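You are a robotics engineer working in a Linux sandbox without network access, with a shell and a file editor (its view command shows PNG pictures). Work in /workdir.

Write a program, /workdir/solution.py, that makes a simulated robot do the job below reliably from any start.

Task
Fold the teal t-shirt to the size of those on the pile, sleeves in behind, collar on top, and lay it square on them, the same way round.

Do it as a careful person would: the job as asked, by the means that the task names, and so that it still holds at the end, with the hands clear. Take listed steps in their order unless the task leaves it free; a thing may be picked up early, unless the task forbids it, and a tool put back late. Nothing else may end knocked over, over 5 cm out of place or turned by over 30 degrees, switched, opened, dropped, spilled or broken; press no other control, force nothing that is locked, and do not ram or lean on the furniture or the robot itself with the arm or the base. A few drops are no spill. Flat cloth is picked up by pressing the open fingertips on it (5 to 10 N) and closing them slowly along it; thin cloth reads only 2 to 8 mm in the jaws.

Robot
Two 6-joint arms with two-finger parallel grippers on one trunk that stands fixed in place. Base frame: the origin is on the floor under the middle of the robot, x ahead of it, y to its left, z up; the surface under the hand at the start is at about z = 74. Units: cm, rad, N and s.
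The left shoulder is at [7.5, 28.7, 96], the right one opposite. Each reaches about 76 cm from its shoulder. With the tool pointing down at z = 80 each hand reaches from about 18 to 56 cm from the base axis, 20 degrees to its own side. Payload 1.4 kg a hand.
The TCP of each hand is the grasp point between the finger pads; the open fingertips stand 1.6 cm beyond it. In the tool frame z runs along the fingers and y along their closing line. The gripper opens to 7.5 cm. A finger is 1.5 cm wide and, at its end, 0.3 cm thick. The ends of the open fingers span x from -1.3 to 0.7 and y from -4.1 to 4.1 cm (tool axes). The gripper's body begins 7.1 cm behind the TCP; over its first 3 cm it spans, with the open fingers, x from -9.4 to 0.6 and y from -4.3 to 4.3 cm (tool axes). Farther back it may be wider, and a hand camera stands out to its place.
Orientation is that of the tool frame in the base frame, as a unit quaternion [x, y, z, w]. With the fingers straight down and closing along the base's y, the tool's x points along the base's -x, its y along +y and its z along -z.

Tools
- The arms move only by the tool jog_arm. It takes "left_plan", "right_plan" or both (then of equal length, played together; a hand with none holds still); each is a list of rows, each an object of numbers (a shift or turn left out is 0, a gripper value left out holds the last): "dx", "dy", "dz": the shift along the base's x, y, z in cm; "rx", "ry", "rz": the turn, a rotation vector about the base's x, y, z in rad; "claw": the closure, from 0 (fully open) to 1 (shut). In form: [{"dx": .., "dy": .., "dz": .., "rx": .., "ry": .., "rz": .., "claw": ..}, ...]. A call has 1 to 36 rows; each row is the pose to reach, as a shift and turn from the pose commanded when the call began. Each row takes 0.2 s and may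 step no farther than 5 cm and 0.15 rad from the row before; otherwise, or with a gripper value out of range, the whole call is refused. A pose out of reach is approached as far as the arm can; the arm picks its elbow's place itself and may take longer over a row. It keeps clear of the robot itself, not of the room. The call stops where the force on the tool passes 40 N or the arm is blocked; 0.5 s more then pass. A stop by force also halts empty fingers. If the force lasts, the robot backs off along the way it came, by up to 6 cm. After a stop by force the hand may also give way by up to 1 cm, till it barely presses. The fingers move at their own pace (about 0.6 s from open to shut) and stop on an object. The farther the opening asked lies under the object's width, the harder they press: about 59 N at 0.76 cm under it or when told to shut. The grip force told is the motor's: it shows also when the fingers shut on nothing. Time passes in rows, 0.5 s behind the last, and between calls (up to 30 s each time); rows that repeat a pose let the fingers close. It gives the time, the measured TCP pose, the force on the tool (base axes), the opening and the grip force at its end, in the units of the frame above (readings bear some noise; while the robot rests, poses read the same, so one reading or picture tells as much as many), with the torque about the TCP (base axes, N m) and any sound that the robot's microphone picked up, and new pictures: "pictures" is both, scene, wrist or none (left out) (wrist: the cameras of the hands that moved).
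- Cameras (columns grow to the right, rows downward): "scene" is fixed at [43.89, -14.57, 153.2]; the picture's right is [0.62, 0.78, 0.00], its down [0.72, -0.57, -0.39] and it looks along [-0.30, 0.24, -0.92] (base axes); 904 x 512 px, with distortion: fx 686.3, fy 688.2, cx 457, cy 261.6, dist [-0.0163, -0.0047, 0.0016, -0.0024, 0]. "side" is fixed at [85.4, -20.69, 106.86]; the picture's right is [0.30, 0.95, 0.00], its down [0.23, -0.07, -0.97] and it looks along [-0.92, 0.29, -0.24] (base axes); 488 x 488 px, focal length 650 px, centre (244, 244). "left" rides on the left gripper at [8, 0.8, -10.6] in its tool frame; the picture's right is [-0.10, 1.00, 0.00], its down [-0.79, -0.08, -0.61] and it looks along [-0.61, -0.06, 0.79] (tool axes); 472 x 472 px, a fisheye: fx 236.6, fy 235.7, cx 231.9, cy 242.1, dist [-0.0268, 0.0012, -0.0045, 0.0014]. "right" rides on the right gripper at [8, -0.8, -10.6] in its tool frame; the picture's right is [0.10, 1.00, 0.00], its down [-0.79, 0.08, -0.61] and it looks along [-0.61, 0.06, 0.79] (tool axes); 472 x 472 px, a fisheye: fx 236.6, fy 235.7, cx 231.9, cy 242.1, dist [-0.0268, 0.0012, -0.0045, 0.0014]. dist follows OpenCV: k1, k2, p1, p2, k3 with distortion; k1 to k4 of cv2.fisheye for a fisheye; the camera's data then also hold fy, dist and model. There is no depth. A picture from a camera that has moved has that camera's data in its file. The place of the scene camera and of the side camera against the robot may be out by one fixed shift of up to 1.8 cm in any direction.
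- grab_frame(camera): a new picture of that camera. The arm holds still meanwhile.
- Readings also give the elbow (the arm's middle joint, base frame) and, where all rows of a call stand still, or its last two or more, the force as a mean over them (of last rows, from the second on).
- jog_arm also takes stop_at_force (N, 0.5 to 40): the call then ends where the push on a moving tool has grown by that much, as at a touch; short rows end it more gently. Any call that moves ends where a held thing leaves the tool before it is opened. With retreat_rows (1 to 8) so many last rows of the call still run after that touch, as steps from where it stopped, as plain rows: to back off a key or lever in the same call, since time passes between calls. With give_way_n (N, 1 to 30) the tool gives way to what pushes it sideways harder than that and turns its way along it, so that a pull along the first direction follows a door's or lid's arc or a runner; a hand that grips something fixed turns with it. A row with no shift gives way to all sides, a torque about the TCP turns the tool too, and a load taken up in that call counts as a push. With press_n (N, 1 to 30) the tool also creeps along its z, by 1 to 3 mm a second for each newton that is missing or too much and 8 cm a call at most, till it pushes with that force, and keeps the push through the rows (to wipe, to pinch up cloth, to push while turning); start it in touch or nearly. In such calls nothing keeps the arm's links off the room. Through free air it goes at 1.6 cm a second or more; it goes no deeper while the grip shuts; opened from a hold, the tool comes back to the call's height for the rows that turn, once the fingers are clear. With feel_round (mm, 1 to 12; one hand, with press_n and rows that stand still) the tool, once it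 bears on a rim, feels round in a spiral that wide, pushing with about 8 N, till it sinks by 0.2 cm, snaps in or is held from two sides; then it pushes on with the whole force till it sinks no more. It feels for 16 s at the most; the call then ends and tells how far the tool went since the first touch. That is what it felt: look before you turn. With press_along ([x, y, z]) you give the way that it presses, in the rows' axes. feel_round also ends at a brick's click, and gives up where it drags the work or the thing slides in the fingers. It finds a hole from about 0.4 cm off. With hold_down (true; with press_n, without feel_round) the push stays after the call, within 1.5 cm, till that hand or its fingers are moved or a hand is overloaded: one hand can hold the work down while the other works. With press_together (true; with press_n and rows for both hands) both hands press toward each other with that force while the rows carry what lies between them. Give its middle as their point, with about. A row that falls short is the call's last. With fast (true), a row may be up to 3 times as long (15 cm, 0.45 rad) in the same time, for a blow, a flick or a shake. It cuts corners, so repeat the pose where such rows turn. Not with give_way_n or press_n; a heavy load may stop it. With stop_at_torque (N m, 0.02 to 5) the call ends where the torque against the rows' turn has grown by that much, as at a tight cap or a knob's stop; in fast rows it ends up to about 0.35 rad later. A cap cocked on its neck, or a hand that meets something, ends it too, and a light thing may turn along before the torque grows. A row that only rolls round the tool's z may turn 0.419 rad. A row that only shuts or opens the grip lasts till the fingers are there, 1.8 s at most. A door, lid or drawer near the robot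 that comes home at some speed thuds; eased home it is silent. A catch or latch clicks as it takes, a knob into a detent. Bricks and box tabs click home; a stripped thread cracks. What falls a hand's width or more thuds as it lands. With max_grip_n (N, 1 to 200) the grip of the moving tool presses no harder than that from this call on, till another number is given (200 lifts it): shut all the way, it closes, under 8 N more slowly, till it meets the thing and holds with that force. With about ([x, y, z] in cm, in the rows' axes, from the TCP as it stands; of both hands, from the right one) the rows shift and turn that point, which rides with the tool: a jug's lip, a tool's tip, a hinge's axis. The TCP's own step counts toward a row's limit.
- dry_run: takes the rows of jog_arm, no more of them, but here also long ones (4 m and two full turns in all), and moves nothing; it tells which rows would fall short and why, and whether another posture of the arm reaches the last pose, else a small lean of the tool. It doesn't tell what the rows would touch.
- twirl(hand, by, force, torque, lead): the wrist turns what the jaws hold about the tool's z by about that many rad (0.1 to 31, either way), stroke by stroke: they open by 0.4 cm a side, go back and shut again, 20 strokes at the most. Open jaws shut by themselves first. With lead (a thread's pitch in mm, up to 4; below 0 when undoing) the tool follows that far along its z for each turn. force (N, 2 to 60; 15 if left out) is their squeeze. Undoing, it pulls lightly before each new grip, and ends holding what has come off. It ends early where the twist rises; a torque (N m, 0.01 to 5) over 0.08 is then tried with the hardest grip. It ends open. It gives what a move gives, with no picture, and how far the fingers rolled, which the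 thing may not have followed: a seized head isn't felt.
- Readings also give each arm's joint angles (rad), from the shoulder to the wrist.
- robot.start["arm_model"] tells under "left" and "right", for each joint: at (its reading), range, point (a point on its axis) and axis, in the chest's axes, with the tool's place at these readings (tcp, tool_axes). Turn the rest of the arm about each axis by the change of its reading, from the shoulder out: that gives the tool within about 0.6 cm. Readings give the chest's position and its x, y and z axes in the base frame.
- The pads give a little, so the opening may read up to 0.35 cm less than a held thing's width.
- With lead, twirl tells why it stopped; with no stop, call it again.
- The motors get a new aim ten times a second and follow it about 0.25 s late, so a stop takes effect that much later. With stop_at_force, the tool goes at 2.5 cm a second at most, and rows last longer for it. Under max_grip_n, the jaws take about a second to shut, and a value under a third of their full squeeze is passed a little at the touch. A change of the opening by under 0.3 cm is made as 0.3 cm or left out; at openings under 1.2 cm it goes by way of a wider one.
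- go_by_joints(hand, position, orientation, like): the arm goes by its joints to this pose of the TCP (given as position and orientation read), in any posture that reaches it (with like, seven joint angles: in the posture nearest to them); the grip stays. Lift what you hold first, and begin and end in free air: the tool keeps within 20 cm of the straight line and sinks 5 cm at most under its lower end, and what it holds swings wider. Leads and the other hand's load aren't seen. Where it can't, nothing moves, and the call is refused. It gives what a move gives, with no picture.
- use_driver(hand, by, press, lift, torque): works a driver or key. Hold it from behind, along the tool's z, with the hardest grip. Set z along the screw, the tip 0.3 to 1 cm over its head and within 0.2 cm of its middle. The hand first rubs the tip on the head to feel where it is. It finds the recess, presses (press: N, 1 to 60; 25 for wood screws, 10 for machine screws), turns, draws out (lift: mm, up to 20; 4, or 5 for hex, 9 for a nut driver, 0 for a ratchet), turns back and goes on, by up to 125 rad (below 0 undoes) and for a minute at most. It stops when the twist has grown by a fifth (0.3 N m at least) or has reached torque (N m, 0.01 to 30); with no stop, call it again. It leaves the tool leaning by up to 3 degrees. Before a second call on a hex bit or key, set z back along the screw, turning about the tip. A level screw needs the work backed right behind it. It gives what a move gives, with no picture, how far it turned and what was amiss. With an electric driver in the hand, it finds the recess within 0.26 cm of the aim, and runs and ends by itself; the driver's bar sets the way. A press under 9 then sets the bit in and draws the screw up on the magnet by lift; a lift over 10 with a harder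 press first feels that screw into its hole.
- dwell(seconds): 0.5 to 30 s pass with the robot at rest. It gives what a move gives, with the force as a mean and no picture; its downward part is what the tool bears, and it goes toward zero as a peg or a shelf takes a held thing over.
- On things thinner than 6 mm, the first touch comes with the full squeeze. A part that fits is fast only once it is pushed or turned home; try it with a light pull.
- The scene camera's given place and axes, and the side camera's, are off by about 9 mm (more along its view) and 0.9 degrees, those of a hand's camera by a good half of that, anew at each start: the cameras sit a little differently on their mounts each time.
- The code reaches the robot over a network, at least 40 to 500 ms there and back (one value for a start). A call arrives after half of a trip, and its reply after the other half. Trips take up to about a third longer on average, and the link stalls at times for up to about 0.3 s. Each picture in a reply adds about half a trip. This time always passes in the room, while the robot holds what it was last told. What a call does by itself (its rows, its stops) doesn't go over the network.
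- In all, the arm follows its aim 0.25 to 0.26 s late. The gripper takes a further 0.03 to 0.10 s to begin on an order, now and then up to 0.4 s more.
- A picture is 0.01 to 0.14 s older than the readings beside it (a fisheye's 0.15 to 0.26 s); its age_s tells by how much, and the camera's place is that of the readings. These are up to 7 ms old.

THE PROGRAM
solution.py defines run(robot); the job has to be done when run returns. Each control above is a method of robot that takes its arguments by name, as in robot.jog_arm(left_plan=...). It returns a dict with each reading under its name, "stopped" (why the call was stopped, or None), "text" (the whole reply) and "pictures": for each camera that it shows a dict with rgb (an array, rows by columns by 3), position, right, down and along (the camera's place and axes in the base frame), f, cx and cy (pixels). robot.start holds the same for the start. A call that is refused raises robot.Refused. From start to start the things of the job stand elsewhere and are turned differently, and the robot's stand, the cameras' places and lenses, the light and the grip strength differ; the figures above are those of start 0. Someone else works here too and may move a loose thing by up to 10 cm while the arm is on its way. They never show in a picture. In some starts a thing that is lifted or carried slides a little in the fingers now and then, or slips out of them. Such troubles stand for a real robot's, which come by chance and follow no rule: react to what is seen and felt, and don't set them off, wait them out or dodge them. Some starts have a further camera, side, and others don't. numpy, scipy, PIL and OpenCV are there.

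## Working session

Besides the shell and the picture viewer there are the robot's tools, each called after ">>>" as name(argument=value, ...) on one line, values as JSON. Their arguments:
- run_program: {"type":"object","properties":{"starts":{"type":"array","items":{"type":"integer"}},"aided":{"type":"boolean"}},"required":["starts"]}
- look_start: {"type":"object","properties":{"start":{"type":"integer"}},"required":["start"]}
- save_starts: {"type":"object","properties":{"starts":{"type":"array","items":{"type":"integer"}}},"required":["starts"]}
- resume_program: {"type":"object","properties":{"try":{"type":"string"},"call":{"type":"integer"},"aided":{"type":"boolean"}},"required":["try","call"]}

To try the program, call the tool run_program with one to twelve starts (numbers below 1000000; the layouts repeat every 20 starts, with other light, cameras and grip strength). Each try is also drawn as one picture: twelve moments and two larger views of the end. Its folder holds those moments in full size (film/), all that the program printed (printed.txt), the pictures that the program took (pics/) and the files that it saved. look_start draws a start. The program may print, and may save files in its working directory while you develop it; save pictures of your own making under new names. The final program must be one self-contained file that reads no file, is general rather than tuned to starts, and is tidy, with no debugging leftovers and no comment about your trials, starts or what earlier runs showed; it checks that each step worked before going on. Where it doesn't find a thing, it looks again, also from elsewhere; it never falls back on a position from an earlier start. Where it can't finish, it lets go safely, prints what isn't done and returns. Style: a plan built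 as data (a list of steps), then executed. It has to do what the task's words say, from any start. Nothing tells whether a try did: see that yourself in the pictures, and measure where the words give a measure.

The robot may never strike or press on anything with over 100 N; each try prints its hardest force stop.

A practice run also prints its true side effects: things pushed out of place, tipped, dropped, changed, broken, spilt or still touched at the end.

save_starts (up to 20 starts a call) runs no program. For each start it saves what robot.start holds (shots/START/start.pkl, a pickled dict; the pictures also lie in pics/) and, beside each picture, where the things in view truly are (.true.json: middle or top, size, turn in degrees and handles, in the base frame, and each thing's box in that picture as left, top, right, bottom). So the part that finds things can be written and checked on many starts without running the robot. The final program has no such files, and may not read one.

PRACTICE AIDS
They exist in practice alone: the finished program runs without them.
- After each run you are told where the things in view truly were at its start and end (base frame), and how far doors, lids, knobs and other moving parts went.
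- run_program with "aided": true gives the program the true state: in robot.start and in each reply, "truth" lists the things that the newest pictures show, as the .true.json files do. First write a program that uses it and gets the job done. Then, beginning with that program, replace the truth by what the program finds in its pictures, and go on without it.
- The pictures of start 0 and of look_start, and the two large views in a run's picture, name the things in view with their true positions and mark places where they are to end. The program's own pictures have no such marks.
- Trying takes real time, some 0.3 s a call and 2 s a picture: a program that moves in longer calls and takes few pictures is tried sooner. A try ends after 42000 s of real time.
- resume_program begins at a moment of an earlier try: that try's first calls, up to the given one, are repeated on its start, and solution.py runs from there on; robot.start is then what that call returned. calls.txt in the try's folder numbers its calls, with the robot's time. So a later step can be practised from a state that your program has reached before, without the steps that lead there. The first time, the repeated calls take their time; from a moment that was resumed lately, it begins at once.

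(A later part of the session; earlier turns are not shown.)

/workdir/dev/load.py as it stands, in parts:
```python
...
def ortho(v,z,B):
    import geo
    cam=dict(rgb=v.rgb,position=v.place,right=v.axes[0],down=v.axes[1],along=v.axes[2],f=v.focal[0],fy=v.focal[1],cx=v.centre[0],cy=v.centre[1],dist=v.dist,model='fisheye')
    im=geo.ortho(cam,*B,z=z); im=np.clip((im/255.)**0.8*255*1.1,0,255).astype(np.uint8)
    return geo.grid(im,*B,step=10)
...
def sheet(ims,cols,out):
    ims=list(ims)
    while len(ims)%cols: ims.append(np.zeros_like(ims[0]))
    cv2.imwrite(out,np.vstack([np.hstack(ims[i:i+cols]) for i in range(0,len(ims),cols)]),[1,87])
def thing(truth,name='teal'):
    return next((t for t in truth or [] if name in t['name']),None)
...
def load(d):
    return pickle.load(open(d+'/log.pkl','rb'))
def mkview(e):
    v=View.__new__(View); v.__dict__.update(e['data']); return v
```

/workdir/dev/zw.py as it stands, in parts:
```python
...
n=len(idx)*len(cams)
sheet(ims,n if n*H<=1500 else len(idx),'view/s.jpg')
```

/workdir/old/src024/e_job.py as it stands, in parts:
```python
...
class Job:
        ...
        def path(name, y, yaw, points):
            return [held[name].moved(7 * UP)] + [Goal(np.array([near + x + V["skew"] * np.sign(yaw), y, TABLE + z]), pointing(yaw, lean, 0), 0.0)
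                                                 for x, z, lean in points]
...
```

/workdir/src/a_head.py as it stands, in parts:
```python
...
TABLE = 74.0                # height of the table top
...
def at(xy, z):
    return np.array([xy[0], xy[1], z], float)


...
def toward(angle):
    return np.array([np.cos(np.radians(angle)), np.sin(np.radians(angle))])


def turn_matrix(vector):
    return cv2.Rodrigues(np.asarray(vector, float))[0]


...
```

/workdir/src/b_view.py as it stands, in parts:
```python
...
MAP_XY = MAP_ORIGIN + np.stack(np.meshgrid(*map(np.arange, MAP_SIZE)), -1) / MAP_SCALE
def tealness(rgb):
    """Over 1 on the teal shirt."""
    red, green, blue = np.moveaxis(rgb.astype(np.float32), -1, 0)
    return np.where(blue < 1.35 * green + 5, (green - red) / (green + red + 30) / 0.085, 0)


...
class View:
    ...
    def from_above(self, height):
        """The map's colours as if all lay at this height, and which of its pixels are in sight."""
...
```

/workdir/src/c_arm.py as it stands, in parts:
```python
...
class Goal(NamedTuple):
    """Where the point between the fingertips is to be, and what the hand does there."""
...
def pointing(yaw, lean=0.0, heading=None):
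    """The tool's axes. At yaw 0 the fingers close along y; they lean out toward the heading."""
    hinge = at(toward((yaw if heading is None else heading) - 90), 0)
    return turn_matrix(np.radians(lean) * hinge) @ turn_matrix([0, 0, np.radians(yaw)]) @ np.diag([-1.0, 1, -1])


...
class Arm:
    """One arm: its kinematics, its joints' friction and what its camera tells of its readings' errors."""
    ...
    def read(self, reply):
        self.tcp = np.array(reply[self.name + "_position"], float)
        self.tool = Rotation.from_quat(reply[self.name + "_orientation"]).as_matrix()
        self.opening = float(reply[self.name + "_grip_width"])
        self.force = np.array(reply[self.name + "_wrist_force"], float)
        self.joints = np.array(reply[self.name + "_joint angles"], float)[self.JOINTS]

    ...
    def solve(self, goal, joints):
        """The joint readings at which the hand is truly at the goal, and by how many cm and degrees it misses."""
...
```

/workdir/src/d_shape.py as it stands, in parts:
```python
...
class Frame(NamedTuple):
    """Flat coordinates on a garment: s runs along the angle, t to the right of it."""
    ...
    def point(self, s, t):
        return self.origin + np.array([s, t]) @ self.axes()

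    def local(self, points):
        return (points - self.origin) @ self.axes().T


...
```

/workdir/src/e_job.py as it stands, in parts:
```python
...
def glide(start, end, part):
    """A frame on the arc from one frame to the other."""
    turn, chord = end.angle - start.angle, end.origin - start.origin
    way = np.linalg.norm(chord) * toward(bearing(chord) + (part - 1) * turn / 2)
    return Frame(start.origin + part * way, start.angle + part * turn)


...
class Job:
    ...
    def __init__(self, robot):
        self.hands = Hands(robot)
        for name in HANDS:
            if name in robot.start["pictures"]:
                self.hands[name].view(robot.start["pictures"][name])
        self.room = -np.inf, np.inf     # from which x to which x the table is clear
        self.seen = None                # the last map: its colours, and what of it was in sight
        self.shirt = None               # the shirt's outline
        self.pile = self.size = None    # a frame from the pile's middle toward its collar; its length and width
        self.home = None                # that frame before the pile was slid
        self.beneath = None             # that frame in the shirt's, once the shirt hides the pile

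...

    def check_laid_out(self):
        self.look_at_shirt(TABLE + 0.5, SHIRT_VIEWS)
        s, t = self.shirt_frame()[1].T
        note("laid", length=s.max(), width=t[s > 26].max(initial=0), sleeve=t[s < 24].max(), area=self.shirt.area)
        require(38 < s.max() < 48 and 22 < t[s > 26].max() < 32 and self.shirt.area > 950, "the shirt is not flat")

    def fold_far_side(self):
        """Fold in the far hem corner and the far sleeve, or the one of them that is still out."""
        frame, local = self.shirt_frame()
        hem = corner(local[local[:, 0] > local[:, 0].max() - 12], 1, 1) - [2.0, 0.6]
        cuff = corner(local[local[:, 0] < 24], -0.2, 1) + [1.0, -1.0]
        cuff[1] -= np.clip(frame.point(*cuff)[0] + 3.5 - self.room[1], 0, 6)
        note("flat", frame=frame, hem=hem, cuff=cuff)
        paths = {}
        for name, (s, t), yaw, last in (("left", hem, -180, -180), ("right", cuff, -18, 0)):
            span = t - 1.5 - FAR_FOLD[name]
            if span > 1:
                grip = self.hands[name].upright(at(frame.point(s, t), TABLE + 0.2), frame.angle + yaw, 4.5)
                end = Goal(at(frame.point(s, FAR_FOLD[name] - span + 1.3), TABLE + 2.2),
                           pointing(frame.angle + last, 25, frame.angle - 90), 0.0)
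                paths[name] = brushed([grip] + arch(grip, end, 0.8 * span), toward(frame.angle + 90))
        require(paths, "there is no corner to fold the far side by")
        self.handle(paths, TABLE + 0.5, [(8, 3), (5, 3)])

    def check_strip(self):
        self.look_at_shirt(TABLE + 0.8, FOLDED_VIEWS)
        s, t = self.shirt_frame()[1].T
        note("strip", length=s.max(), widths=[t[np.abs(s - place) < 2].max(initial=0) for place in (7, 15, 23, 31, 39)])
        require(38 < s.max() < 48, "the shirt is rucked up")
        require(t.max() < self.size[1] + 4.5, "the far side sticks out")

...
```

View /workdir/runs/025_start3688/film.png

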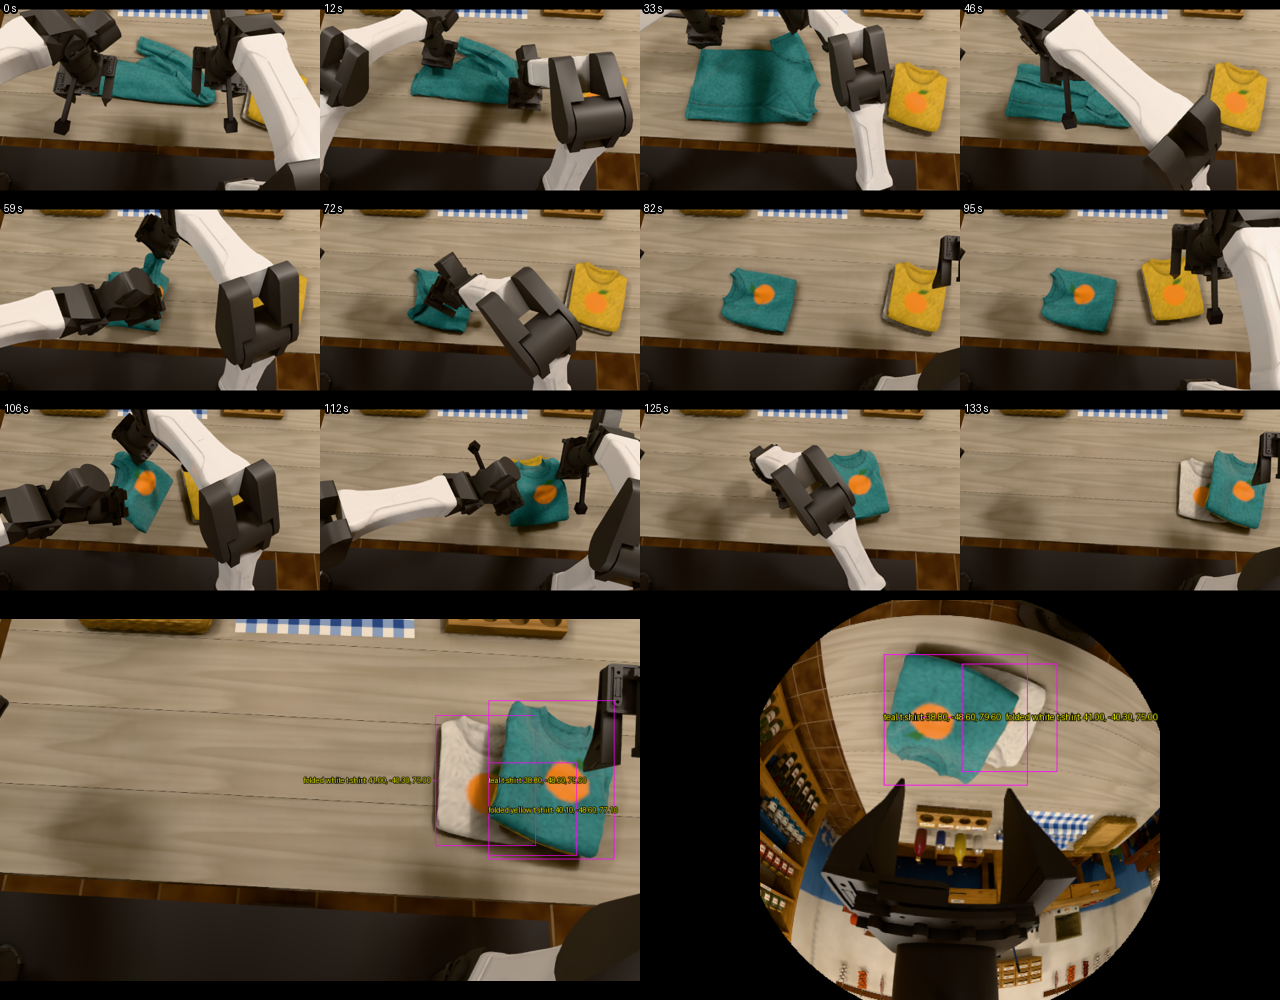

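```bash
cd /workdir && grep -l "stop=[^N]" runs/02[0-5]_*/log.txt; grep -B6 -A3 "stop=[^N]" runs/024_*/log.txt | cut -c1-260; python - <<'E'
exec(open('/workdir/dev/load.py').read())
L=load('runs/024_start3476')
e=[e for e in L if e['kind']=='jog_arm' and e['reply']['stopped']][0]
print(e['reply']['text'][:1500]); 
for r in e['args']['right_plan']: print({k:round(v,2) for k,v in r.items()})
E
```

```text
runs/024_start3476/log.txt
runs/024_start3476/log.txt-  # unreachable {'choice': [0, 25], 'why': 'the right hand cannot reach [ 37. -55.  84.]'}
runs/024_start3476/log.txt-39 dry_run bring_pile_near/slide_pile/first_possible/can_do t=None real=1552 stop=None
runs/024_start3476/log.txt-  # dry {'text': 'every row is in reach'}
runs/024_start3476/log.txt-  # chosen {'choice': [0, 15]}
runs/024_start3476/log.txt-40 jog_arm bring_pile_near/slide_pile/move/jog t=86.0 real=1565 stop=None | r n=16 p=[36.4, -55.64, 76.53] F=[0.7, -0.1, 1.6] w=7.48 g=0.0
runs/024_start3476/log.txt-  # miss {'right': [-0.47, 0.27, 0.08]}
runs/024_start3476/log.txt:41 jog_arm bring_pile_near/slide_pile/move/jog t=87.3 real=1570 stop=stopped in row 3 (right hand): the force on the tool passed its limit at 40 N (the readings are from after the stop); the commanded pose is now the measured one | r
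runs/024_start3476/log.txt-Traceback (most recent call last):
runs/024_start3476/log.txt-  File "solution.py", line 1093, in run
runs/024_start3476/log.txt-    _run(Recorder(robot))
time_s: 87.3
left_position: [33.28, 36.21, 94.72]
left_orientation: [0.261, 0.964, -0.005, 0.055]
left_wrist_force: [0.0, 0.2, 0.2]
left_ft_torque: [0.0, 0.0, 0.0]
left_grip_width: 7.5
left_grasp_force: 0.1
left_joint angles: [-0.157, 0.073, 0.0, 1.866, 1.105, 1.517, -0.684]
left_elbow: [9.9, 30.6, 122.31]
right_position: [36.14, -54.69, 75.72]
right_orientation: [0.607, 0.786, 0.082, -0.082]
right_wrist_force: [-2.0, 2.1, 1.6]
right_ft_torque: [-0.03, -0.01, 0.0]
right_grip_width: 7.48
right_grasp_force: 0.1
right_joint angles: [-0.799, 1.019, 0.0, 1.271, 1.037, 1.431, 0.503]
right_elbow: [23.12, -47.61, 109.79]
right joints allow a turn about the tool's z of: [1.571, -2.618]
chest position: [0.01, 0.01, 95.99]
chest axes: [[1.0, 0.0, 0.0], [0.0, 1.0, 0.0], [0.0, 0.0, 1.0]]
stops so far: 1, the hardest at 40 N
stopped in row 3 (right hand): the force on the tool passed its limit at 40 N (the readings are from after the stop); the commanded pose is now the measured one
{'dx': 0.58, 'dy': 1.07, 'dz': 1.94, 'rx': -0.04, 'ry': -0.04, 'rz': 0.01, 'claw': 0.0}
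{'dx': 0.2, 'dy': 2.56, 'dz': 1.92, 'rx': -0.03, 'ry': -0.04, 'rz': 0.01, 'claw': 0.0}
{'dx': 0.3, 'dy': 4.37, 'dz': 1.91, 'rx': -0.03, 'ry': -0.04, 'rz': 0.0, 'claw': 0.0}
{'dx': 0.4, 'dy': 6.18, 'dz': 1.91, 'rx': -0.03, 'ry': -0.04, 'rz': -0.01, 'claw': 0.0}
{'dx': 0.53, 'dy': 7.99, 'dz': 1.92, 'rx': -0.02, 'ry': -0.04, 'rz': -0.02, 'claw': 0.0}
{'dx': 0.66, 'dy': 9.8, 'dz': 1.93, 'rx': -0.02, 'ry': -0.04, 'rz': -0.02, 'claw': 0.0}
{'dx': 0.82, 'dy': 11.62, 'dz': 1.94, 'rx': -0.01, 'ry': -0.05, 'rz': -0.03, 'claw': 0.0}
{'dx': 0.99, 'dy': 13.44, 'dz': 1.96, 'rx': -0.01, 'ry': -0.05, 'rz': -0.04, 'claw': 0.0}
{'dx': 1.18, 'dy': 15.26, 'dz': 1.99, 'rx': -0.0, 'ry': -0.05, 'rz': -0.05, 'claw': 0.0}
{'dx': 1.37, 'dy': 17.09, 'dz': 2.01, 'rx': 0.0, 'ry': -0.05, 'rz': -0.06, 'claw': 0.0}
{'dx': 0.29, 'dy': 15.35, 'dz': 1.04, 'rx': -0.0, 'ry': 0.02, 'rz': -0.02, 'claw': 0.0}
{'dx': 0.49, 'dy': 14.11, 'dz': 1.12, 'rx': -0.0, 'ry': 0.02, 'rz': -0.02, 'claw': 0.0}
{'dx': 1.25, 'dy': 13.56, 'dz': 4.7, 'rx': -0.03, 'ry': -0.02, 'rz': -0.02, 'claw': 0.0}
{'dx': 1.19, 'dy': 13.5, 'dz': 6.68, 'rx': -0.03, 'ry': -0.02, 'rz': -0.02, 'claw': 0.0}
{'dx': 1.13, 'dy': 13.44, 'dz': 8.66, 'rx': -0.03, 'ry': -0.02, 'rz': -0.02, 'claw': 0.0}
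{'dx': 1.07, 'dy': 13.39, 'dz': 10.63, 'rx': -0.03, 'ry': -0.02, 'rz': -0.02, 'claw': 0.0}
{'dx': 1.01, 'dy': 13.34, 'dz': 12.6, 'rx': -0.03, 'ry': -0.02, 'rz': -0.02, 'claw': 0.0}
```

```bash
cd /workdir && cat > dev/pr.py <<'E'
exec(open('dev/load.py').read())
start=pickle.load(open(sorted(glob.glob('shots/*/start.pkl'))[0],'rb'))
arm=Arm('right',start); la=Arm('left',start)
P=[(45.3,-38.8,-12),(37.7,-45.8,11),(42.2,-40.6,6),(48,-37.9,-32),(38.6,-40.8,12),(36,-27.8,-2),(44.9,-46.7,-5),(32.5,-40.8,19),(38.4,-49.8,-15),(47.8,-35.4,13),(45.3,-40.6,16),(50.4,-49.9,3),(38.1,-39.6,-14),(45.6,-40.3,-1),(42.6,-34.1,22),(40.2,-36.1,-1),(38.2,-41.2,14),(40.4,-47.6,16),(41.9,-34.5,6),(40.2,-39.7,-22)]
size=np.array([22.9,18.9])
shirtpts=np.array([[x,y] for x in (26.5,36,46) for y in (-8.5,13.5)])
def unh(pile,room0=20):
    length,width=size
    nearest=min(pile.point(s*length/2,t*width/2)[0] for s in(-1,1) for t in(-1,1))
    front,back=(np.linalg.norm(pile.point(s,2-width/2)-la.points[0,:2]) for s in (length/2-2,-length/2))
    gap=(-pile.local(shirtpts)[:,1]).min()-width/2
    return np.maximum([front-64,back-59,max(26,room0+1)-nearest,2-gap],0)@[1,.5,.7,2]
def need(start,end,lean,lim):
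    turn=end.angle-start.angle
    along,across=Frame(start.origin,start.angle+turn/2).local(end.origin); side,half=-np.sign(across),size[1]/2
    s=np.clip(side*(half*along/across+90*np.radians(turn)/abs(across)),-6.2,6.2); out=[]
    for part,gap,z in ((0,3,6),(0,0,1),(.5,0,1),(1,0,1),(1,3,8)):
        f=glide(start,end,part); tip=at(f.point(s,side*(half+.6+gap)),TABLE+z); o=f.angle-90*side
        for lam in range(0,44,4):
            tool=turn_matrix(np.radians(lam)*at(toward(f.angle-90),0))@pointing(o,lean,o+180)
            j,m,t=arm.solve(Goal(tip,tool,7),arm.ahead)
            if m<.2 and t<1.5 and j[2]>lim: break
        out.append(lam)
    return round(s,1),out
if __name__=='__main__':
  for D in (10,):
    for i,p in enumerate(P):
        pile=Frame(np.array(p[:2],float),p[2]); origin,angle=pile
        ends=[(far+.2*abs(turn)+.1*abs(drift),Frame(origin+far*toward(angle+turn/2+90+drift),angle+turn),far,drift,turn) for far in range(2,32) for drift in range(-D,D+1,5) for turn in range(-40,61,4) if abs(9.5*np.tan(np.radians(drift))+90*np.radians(turn)/far)<9]
        e=min(ends,key=lambda e:e[0]+8*unh(e[1]))
        print(i,p,'->',e[1].origin,e[1].angle,e[2:],'bad %.1f'%unh(e[1]),'out',need(pile,e[1],4,.735),need(pile,e[1],4,.5)[1],'back',need(e[1],pile,4,.735))
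E
python dev/pr.py
```

```text
0 (45.3, -38.8, -12) -> [ 43.4 -26.9] 20 (12, 5, 32) bad 0.0 out (np.float64(5.0), [0, 0, 0, 0, 0]) [0, 0, 0, 0, 0] back (np.float64(3.4), [0, 0, 0, 0, 0])
1 (37.7, -45.8, 11) -> [ 38.7 -25.8] 3 (20, -10, -8) bad 0.0 out (np.float64(-2.3), [0, 0, 0, 0, 0]) [0, 0, 0, 0, 0] back (np.float64(1.0), [0, 0, 0, 0, 0])
2 (42.2, -40.6, 6) -> [ 39.3 -27.9] 10 (13, 5, 4) bad 0.0 out (np.float64(1.3), [0, 0, 0, 0, 0]) [0, 0, 0, 0, 0] back (np.float64(-0.3), [0, 0, 0, 0, 0])
3 (48, -37.9, -32) -> [ 46.5 -24. ] 24 (14, 10, 56) bad 0.0 out (np.float64(6.2), [0, 0, 0, 4, 12]) [0, 0, 0, 4, 8] back (np.float64(4.7), [0, 0, 0, 12, 20])
4 (38.6, -40.8, 12) -> [ 38.6 -27.8] 8 (13, -10, -4) bad 0.0 out (np.float64(-2.2), [0, 0, 0, 0, 0]) [0, 0, 0, 0, 0] back (np.float64(1.2), [0, 0, 0, 0, 0])
5 (36, -27.8, -2) -> [ 37.5 -21. ] -2 (7, -10, 0) bad 0.2 out (np.float64(-1.7), [0, 0, 0, 0, 0]) [0, 0, 0, 0, 0] back (np.float64(1.7), [0, 0, 0, 0, 0])
6 (44.9, -46.7, -5) -> [ 40.  -28.3] 15 (19, 10, 20) bad 0.0 out (np.float64(3.3), [12, 4, 0, 0, 0]) [8, 0, 0, 0, 0] back (np.float64(0.0), [0, 0, 0, 0, 0])
7 (32.5, -40.8, 19) -> [ 32.7 -29.8] -1 (11, -10, -20) bad 3.4 out (np.float64(-4.6), [0, 0, 0, 0, 0]) [0, 0, 0, 0, 0] back (np.float64(-1.2), [0, 0, 0, 0, 0])
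8 (38.4, -49.8, -15) -> [ 38.4 -26.8] 5 (23, 5, 20) bad 0.0 out (np.float64(2.2), [0, 0, 0, 0, 0]) [0, 0, 0, 0, 0] back (np.float64(0.5), [0, 0, 0, 0, 0])
9 (47.8, -35.4, 13) -> [ 44.9 -25.8] 21 (10, 0, 8) bad 0.0 out (np.float64(1.3), [8, 0, 0, 0, 0]) [4, 0, 0, 0, 0] back (np.float64(1.3), [0, 0, 0, 0, 0])
10 (45.3, -40.6, 16) -> [ 41.4 -27.1] 16 (14, 0, 0) bad 0.0 out (np.float64(-0.0), [8, 0, 0, 0, 0]) [4, 0, 0, 0, 0] back (np.float64(0.0), [0, 0, 0, 0, 0])
11 (50.4, -49.9, 3) -> [ 41.8 -27.5] 19 (24, 10, 16) bad 0.0 out (np.float64(2.7), [36, 28, 4, 0, 0]) [32, 24, 0, 0, 0] back (np.float64(-0.6), [0, 0, 0, 0, 0])
12 (38.1, -39.6, -14) -> [ 39.  -26.6] 6 (13, 0, 20) bad 0.0 out (np.float64(2.4), [0, 0, 0, 0, 0]) [0, 0, 0, 0, 0] back (np.float64(2.4), [0, 0, 0, 0, 0])
13 (45.6, -40.3, -1) -> [ 41.4 -28. ] 19 (13, 10, 20) bad 0.0 out (np.float64(4.1), [4, 0, 0, 0, 0]) [4, 0, 0, 0, 0] back (np.float64(0.8), [0, 0, 0, 0, 0])
14 (42.6, -34.1, 22) -> [ 40.5 -28.5] 18 (6, 0, -4) bad 0.0 out (np.float64(-1.0), [0, 0, 0, 0, 0]) [0, 0, 0, 0, 0] back (np.float64(-1.0), [0, 0, 0, 0, 0])
15 (40.2, -36.1, -1) -> [ 39.3 -29.2] 15 (7, 0, 16) bad 0.1 out (np.float64(3.6), [0, 0, 0, 0, 0]) [0, 0, 0, 0, 0] back (np.float64(3.6), [0, 0, 0, 0, 0])
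16 (38.2, -41.2, 14) -> [ 38.2 -27.2] 6 (14, -10, -8) bad 0.1 out (np.float64(-2.6), [0, 0, 0, 0, 0]) [0, 0, 0, 0, 0] back (np.float64(0.8), [0, 0, 0, 0, 0])
17 (40.4, -47.6, 16) -> [ 39.1 -28.6] 12 (19, -10, -4) bad 0.1 out (np.float64(-2.0), [8, 0, 0, 0, 0]) [4, 0, 0, 0, 0] back (np.float64(1.3), [0, 0, 0, 0, 0])
18 (41.9, -34.5, 6) -> [ 40.7 -27.6] 14 (7, 0, 8) bad 0.0 out (np.float64(1.8), [0, 0, 0, 0, 0]) [0, 0, 0, 0, 0] back (np.float64(1.8), [0, 0, 0, 0, 0])
19 (40.2, -39.7, -22) -> [ 39.4 -27.7] 10 (12, 10, 32) bad 0.0 out (np.float64(5.9), [0, 0, 0, 0, 0]) [0, 0, 0, 0, 0] back (np.float64(2.6), [0, 0, 0, 0, 0])
```

```bash
cd /workdir && python - <<'E'
exec(open('/workdir/dev/load.py').read())
ims=[]
for d in sorted(glob.glob('runs/025_*')):
    L=load(d); o=[]
    for i,e in enumerate(L):
        if e.get('tag') in('laid','strip','halved','placed','back'):
            t=next(thing(x['reply'].get('truth')) for x in L[:i][::-1] if 'reply' in x and thing(x['reply'].get('truth')))
            o.append('%s %.1f/%.2f'%(e['tag'],t['top_z']-(78.2 if e['tag'] in('placed','back') else 74),t['lies_open']))
    print(d[-4:],' '.join(o))
    E=[e for e in L if e['kind']=='jog_arm' and 'side' in (e['reply'].get('pictures') or {})]
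    if E:
        p=E[-1]['reply']['pictures']['side']; im=np.uint8((p['rgb'][...,::-1]/255.)**0.65*255)
        m=tealness(cv2.blur(p['rgb'],(5,5)))>1.5; r,q=np.nonzero(m)
        if len(r):
            x=int(np.clip(q.mean()-180,0,im.shape[1]-360)); y=int(np.clip(r.mean()-110,0,im.shape[0]-220)); im=cv2.resize(im[y:y+220,x:x+360],None,fx=1.15,fy=1.15); cv2.putText(im,d[-4:],(3,18),0,0.6,(0,255,255),2); ims.append(im)
sheet(ims,3,'view/s.jpg')
E
```

```text
3601 laid 3.8/0.78 strip 3.1/0.55 halved 3.2/0.32 placed 4.8/0.32 back 4.6/0.33
3623 laid 3.2/0.80 strip 2.8/0.54 halved 4.1/0.32 placed 4.2/0.31 back 4.2/0.31
3645 laid 4.1/0.77 strip 3.3/0.53 halved 3.6/0.32 placed 3.7/0.31 placed 3.7/0.31 placed 3.7/0.31 back 3.7/0.31
3666 laid 3.1/0.79 strip 3.1/0.79 strip 3.1/0.79 strip 4.1/0.49 halved 3.6/0.30 placed 3.9/0.26 back 3.9/0.26
3688 laid 4.2/0.77 strip 3.5/0.51 halved 5.1/0.26 halved 3.9/0.29 placed 3.9/0.30 back 5.2/0.29
3711 laid 3.6/0.79 strip 3.3/0.55 halved 4.0/0.32 placed 5.7/0.28 placed 5.7/0.28 placed 5.7/0.28 back 5.7/0.28
3734 laid 3.2/0.79 strip 3.1/0.53 halved 3.8/0.30 placed 3.8/0.30 back 3.8/0.30
3757 laid 3.1/0.80 strip 3.2/0.54 halved 3.8/0.31 placed 4.3/0.27 back 4.3/0.26 back 4.3/0.26 back 4.3/0.26
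3776 laid 3.6/0.78 strip 4.2/0.54 halved 3.7/0.31 placed 4.2/0.30 back 4.0/0.30
3787 laid 3.0/0.80 strip 3.0/0.55 halved 5.4/0.27 halved 3.8/0.31 placed 5.5/0.30 placed 5.5/0.30 placed 5.5/0.30 back 5.4/0.31
3812 laid 3.4/0.78 strip 3.5/0.56 halved 3.9/0.32 placed 4.1/0.32 placed 4.1/0.32 placed 4.1/0.32 back 3.9/0.32
3820 laid 3.5/0.80 strip 3.3/0.52 halved 3.7/0.33 placed 4.2/0.27 placed 4.2/0.27 back 4.2/0.27 back 4.2/0.27Traceback (most recent call last):
  File "<stdin>", line 16, in <module>
  File "<string>", line 15, in sheet
    return _nx.concatenate(arrs, 0, dtype=dtype, casting=casting)
           ~~~~~~~~~~~~~~~^^^^^^^^^^^^^^^^^^^^^^^^^^^^^^^^^^^^^^^
ValueError: need at least one array to concatenate
```

View /workdir/view/s.jpg

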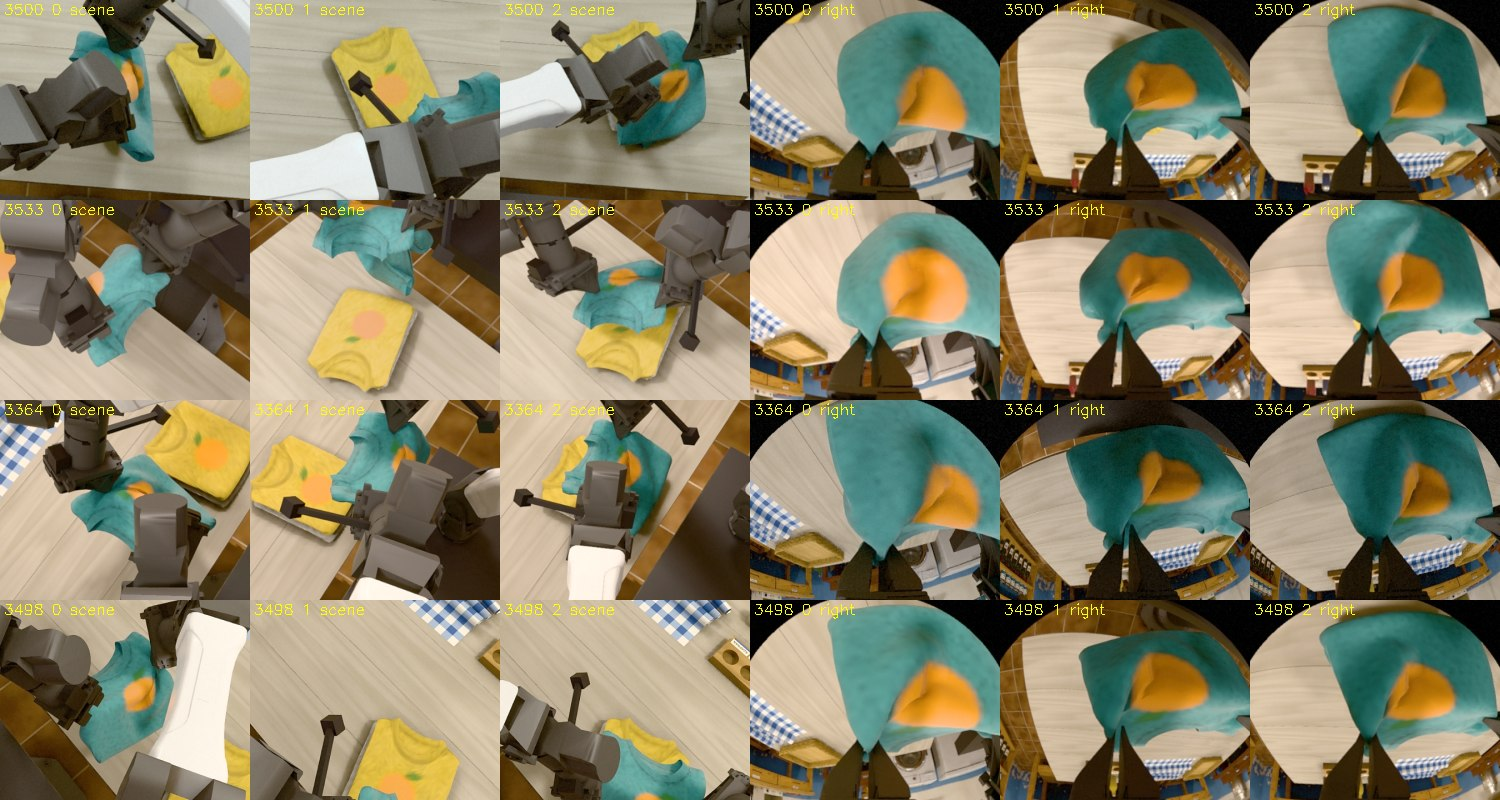

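```bash
cd /workdir && grep "# slip" runs/025_start3666/log.txt | cut -c1-150; python - <<'E'
exec(open('/workdir/dev/load.py').read())
import collections
D=collections.defaultdict(list)
for d in sorted(glob.glob('runs/02[45]_*')):
    for e in load(d):
        if e.get('tag')=='slip': D[e['where'].split('/')[0],e['name']].append([*e['slip'],e['doubt']])
np.set_printoptions(precision=2)
for k,v in D.items():
    v=np.array(v); print(k,len(v),'mean',v.mean(0),'sd',v.std(0),'doubts',np.sort(v[:,3])[-6:])
L=load('runs/025_start3666'); ims=[]
I=[i for i,e in enumerate(L) if e['kind']=='view' and ('fold_far' in e['where'] or 'check_laid' in e['where'] or 'check_strip' in e['where'])][:10]
for i in I:
    B=[20,66,-26,32,5]; im=ortho(mkview(L[i]),74.5,B); cv2.putText(im,L[i]['where'][:14]+' '+L[i]['name'],(30,18),0,0.5,(255,0,0),2); ims.append(im)
sheet(ims,5,'view/s.jpg')
E
```

```text
  # slip {'name': 'left', 'slip': [0.17, -0.55, 0.72], 'doubt': 0.0, 'goal': [40.5, 4.5, 74.2]}
  # slip {'name': 'right', 'slip': [0.01, 0.41, -0.22], 'doubt': 0.0, 'goal': [26.42, -29.71, 74.2]}
  # slip {'name': 'left', 'slip': [0.49, -0.65, 0.07], 'doubt': 0.0, 'goal': [51.45, 23.73, 74.2]}
  # slip {'name': 'right', 'slip': [-4.43, 6.0, -1.5], 'doubt': 0.78, 'goal': [60.72, -5.03, 74.2]}
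  # slip {'name': 'left', 'slip': [0.29, -0.85, 0.17], 'doubt': 0.0, 'goal': [51.45, 23.49, 74.2]}
  # slip {'name': 'right', 'slip': [-6.0, 6.0, -1.5], 'doubt': 0.77, 'goal': [60.72, -4.78, 74.2]}
  # slip {'name': 'left', 'slip': [0.01, -0.71, 0.02], 'doubt': 0.0, 'goal': [51.19, 23.74, 74.2]}
  # slip {'name': 'right', 'slip': [1.38, 1.44, -1.5], 'doubt': 0.2, 'goal': [60.48, -4.77, 74.2]}
  # slip {'name': 'left', 'slip': [-0.28, -0.49, 0.09], 'doubt': 0.0, 'goal': [27.08, -13.94, 74.3]}
  # slip {'name': 'right', 'slip': [0.32, 0.1, 0.45], 'doubt': 0.0, 'goal': [41.73, -16.11, 74.3]}
  # slip {'name': 'left', 'slip': [0.29, -0.55, -0.27], 'doubt': 0.05, 'goal': [28.34, 5.83, 74.6]}
  # slip {'name': 'right', 'slip': [0.33, 0.47, 0.02], 'doubt': 0.0, 'goal': [42.47, 6.17, 74.6]}
('lay_out', 'left') 24 mean [-0.03 -0.74  0.28  0.  ] sd [0.35 0.32 0.21 0.  ] doubts [0. 0. 0. 0. 0. 0.]
('lay_out', 'right') 24 mean [-0.16  0.46 -0.14  0.  ] sd [0.23 0.35 0.18 0.  ] doubts [0. 0. 0. 0. 0. 0.]
('fold_far_side', 'left') 26 mean [ 0.3  -0.63  0.03  0.  ] sd [0.33 0.26 0.16 0.  ] doubts [0. 0. 0. 0. 0. 0.]
('fold_far_side', 'right') 26 mean [-0.4  -0.01  0.04  0.07] sd [1.45 1.81 0.6  0.21] doubts [0.   0.   0.06 0.2  0.77 0.78]
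('fold_in_half', 'left') 24 mean [ 0.11 -0.03  0.01  0.  ] sd [0.4  0.32 0.11 0.  ] doubts [0.   0.   0.   0.   0.   0.01]
('fold_in_half', 'right') 24 mean [0.16 0.57 0.1  0.  ] sd [0.24 0.19 0.25 0.  ] doubts [0.   0.   0.   0.   0.   0.02]
('carry_over', 'left') 23 mean [ 0.38 -1.06 -0.7   0.05] sd [0.25 0.39 0.33 0.03] doubts [0.07 0.08 0.08 0.08 0.08 0.14]
('carry_over', 'right') 23 mean [0.33 0.07 0.22 0.03] sd [0.24 0.57 0.23 0.05] doubts [0.03 0.05 0.09 0.1  0.12 0.18]
```

View /workdir/view/s.jpg

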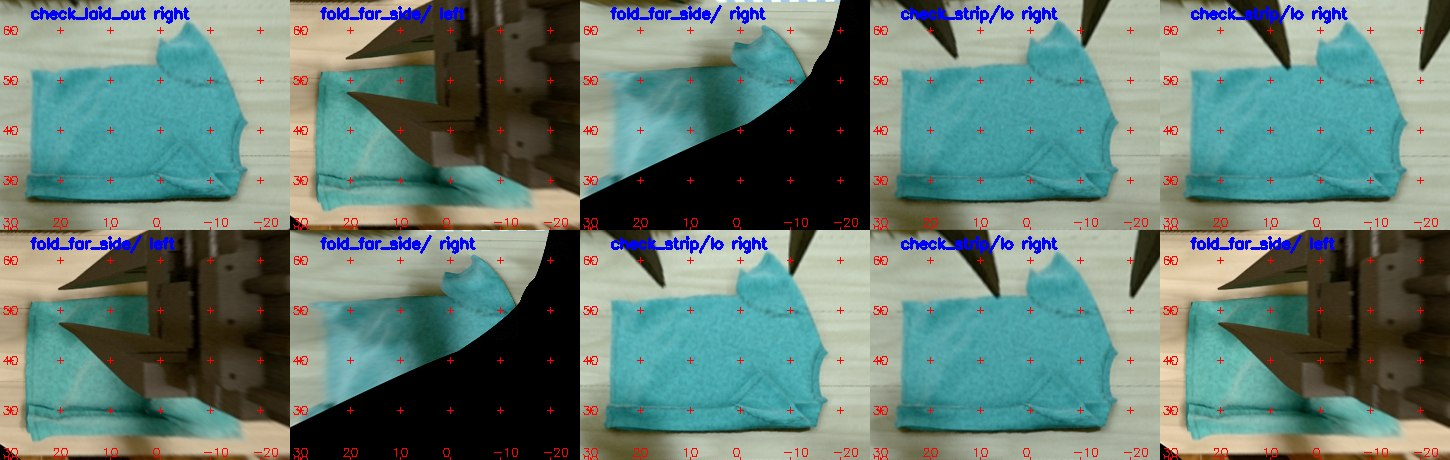

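```bash
cd /workdir && cat > dev/tc.py <<'E'
exec(open('/workdir/dev/load.py').read())
rows=[]
for d in sorted(glob.glob('runs/02[345]_*')):
    if not os.path.exists(d+'/log.pkl'): continue
    L=load(d); per={}
    for e in L:
        if e['kind']!='view' or 'pile' in e['where'] or 'init' in e['where'] or not e['where']: continue
        v=mkview(e)
        try: c,seen=v.from_above(74.8)
        except Exception: continue
        T=tealness(cv2.blur(c,(3,3)))*seen
        if (T>1).sum()<1500: continue
        top=np.percentile(T[T>1],75); m=np.uint8(T>0.55*top); m=cv2.morphologyEx(m,cv2.MORPH_OPEN,np.ones((3,3)))
        near=np.linalg.norm(MAP_XY-v.tcp[:2],axis=-1)<(18 if 'aim' in e['where'] else 40)
        ins=(cv2.erode(m,np.ones((7,7)))>0)&near; ring=(cv2.dilate(m,np.ones((31,31)))>0)&~(cv2.dilate(m,np.ones((9,9)))>0)&(cv2.erode(np.uint8(seen),np.ones((7,7)))>0)&near
        if ins.sum()<100 or ring.sum()<100: continue
        per.setdefault(e['name'],[]).append([np.percentile(T[ins],3),np.median(T[ins]),np.median(T[ring]),np.percentile(T[ring],93)])
    for h,v in per.items():
        v=np.array(v); rows.append((d[-4:],h,v[:,0].min(),np.median(v[:,1]),np.median(v[:,2]),v[:,3].max()))
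rows.sort(key=lambda r:-r[5])
for r in rows[:10]: print('%s %s shirt low %.2f med %.2f | table med %.2f high %.2f'%r)
rows.sort(key=lambda r:r[2]); print()
for r in rows[:10]: print('%s %s shirt low %.2f med %.2f | table med %.2f high %.2f'%r)
E
python dev/tc.py
```

```text
3364 right shirt low 1.94 med 3.96 | table med -0.65 high 2.16
3124 right shirt low 1.99 med 3.77 | table med -0.75 high 2.06
3195 right shirt low 1.84 med 3.77 | table med -0.55 high 2.02
3500 right shirt low 1.89 med 3.85 | table med -0.73 high 1.99
3260 right shirt low 1.99 med 4.20 | table med -0.57 high 1.96
3498 right shirt low 1.77 med 3.71 | table med -0.89 high 1.90
3570 right shirt low 2.01 med 3.92 | table med -0.65 high 1.88
3236 right shirt low 1.95 med 3.39 | table med -0.84 high 1.87
3202 right shirt low 1.60 med 3.40 | table med -0.78 high 1.82
3587 right shirt low 1.92 med 3.76 | table med -0.81 high 1.81

3258 right shirt low 1.53 med 3.35 | table med -0.73 high 1.77
3442 right shirt low 1.54 med 3.29 | table med -1.01 high 1.63
3347 right shirt low 1.55 med 2.94 | table med -0.90 high 1.51
3172 right shirt low 1.55 med 3.31 | table med -0.80 high 1.16
3435 right shirt low 1.57 med 3.27 | table med -0.85 high 1.54
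3533 right shirt low 1.57 med 3.14 | table med -0.96 high 1.58
3202 right shirt low 1.60 med 3.40 | table med -0.78 high 1.82
3559 right shirt low 1.63 med 3.05 | table med -0.94 high 1.64
3389 right shirt low 1.68 med 3.14 | table med -1.20 high 1.56
3330 right shirt low 1.74 med 3.37 | table med -0.97 high 1.77
```

```bash
cd /workdir && python - <<'E'
src=open('/workdir/dev/tc.py').read().split("rows.sort")[0]
exec(src)
rows.sort(key=lambda r:-r[4])
for r in rows[:8]+rows[-3:]: print('%s %s shirt low %.2f med %.2f | table med %.2f high %.2f'%r)
rows.sort(key=lambda r:r[3]); print()
for r in rows[:5]: print('%s %s shirt low %.2f med %.2f | table med %.2f high %.2f'%r)
L=load('runs/025_start3666'); ims=[]
I=[i for i,e in enumerate(L) if e['kind']=='view' and 'fold_far' in e['where'] and e['name']=='right']
for i in I:
    v=mkview(L[i]); c,seen=v.from_above(74.5); T=tealness(c)
    ims+= [c[::-1,::-1].transpose(1,0,2)[...,::-1].copy(), cv2.applyColorMap(np.uint8(np.clip((T*seen+1)*50,0,255))[::-1,::-1].T.copy(),cv2.COLORMAP_JET), cv2.cvtColor(np.uint8((T>1)&seen)[::-1,::-1].T.copy()*255,cv2.COLOR_GRAY2BGR)]
sheet(ims[:3],3,'view/s.jpg')
E
```

```text
3666 right shirt low 3.26 med 4.69 | table med 0.31 high 0.37
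3776 left shirt low 2.37 med 3.41 | table med -0.41 high -0.36
3195 right shirt low 1.84 med 3.77 | table med -0.55 high 2.02
3260 right shirt low 1.99 med 4.20 | table med -0.57 high 1.96
3319 right shirt low 1.83 med 3.42 | table med -0.57 high 1.80
3645 left shirt low 2.25 med 3.68 | table med -0.58 high -0.51
3260 left shirt low 2.33 med 3.92 | table med -0.59 high -0.40
3364 left shirt low 2.36 med 3.64 | table med -0.62 high -0.56
3711 left shirt low 1.84 med 2.83 | table med -1.07 high -0.99
3757 left shirt low 1.74 med 2.75 | table med -1.07 high -1.01
3389 right shirt low 1.68 med 3.14 | table med -1.20 high 1.56

3601 left shirt low 1.77 med 2.73 | table med -1.06 high -0.98
3757 left shirt low 1.74 med 2.75 | table med -1.07 high -1.01
3711 left shirt low 1.84 med 2.83 | table med -1.07 high -0.99
3559 left shirt low 1.98 med 2.87 | table med -0.84 high -0.73
3293 left shirt low 1.82 med 2.89 | table med -1.03 high 0.60
```

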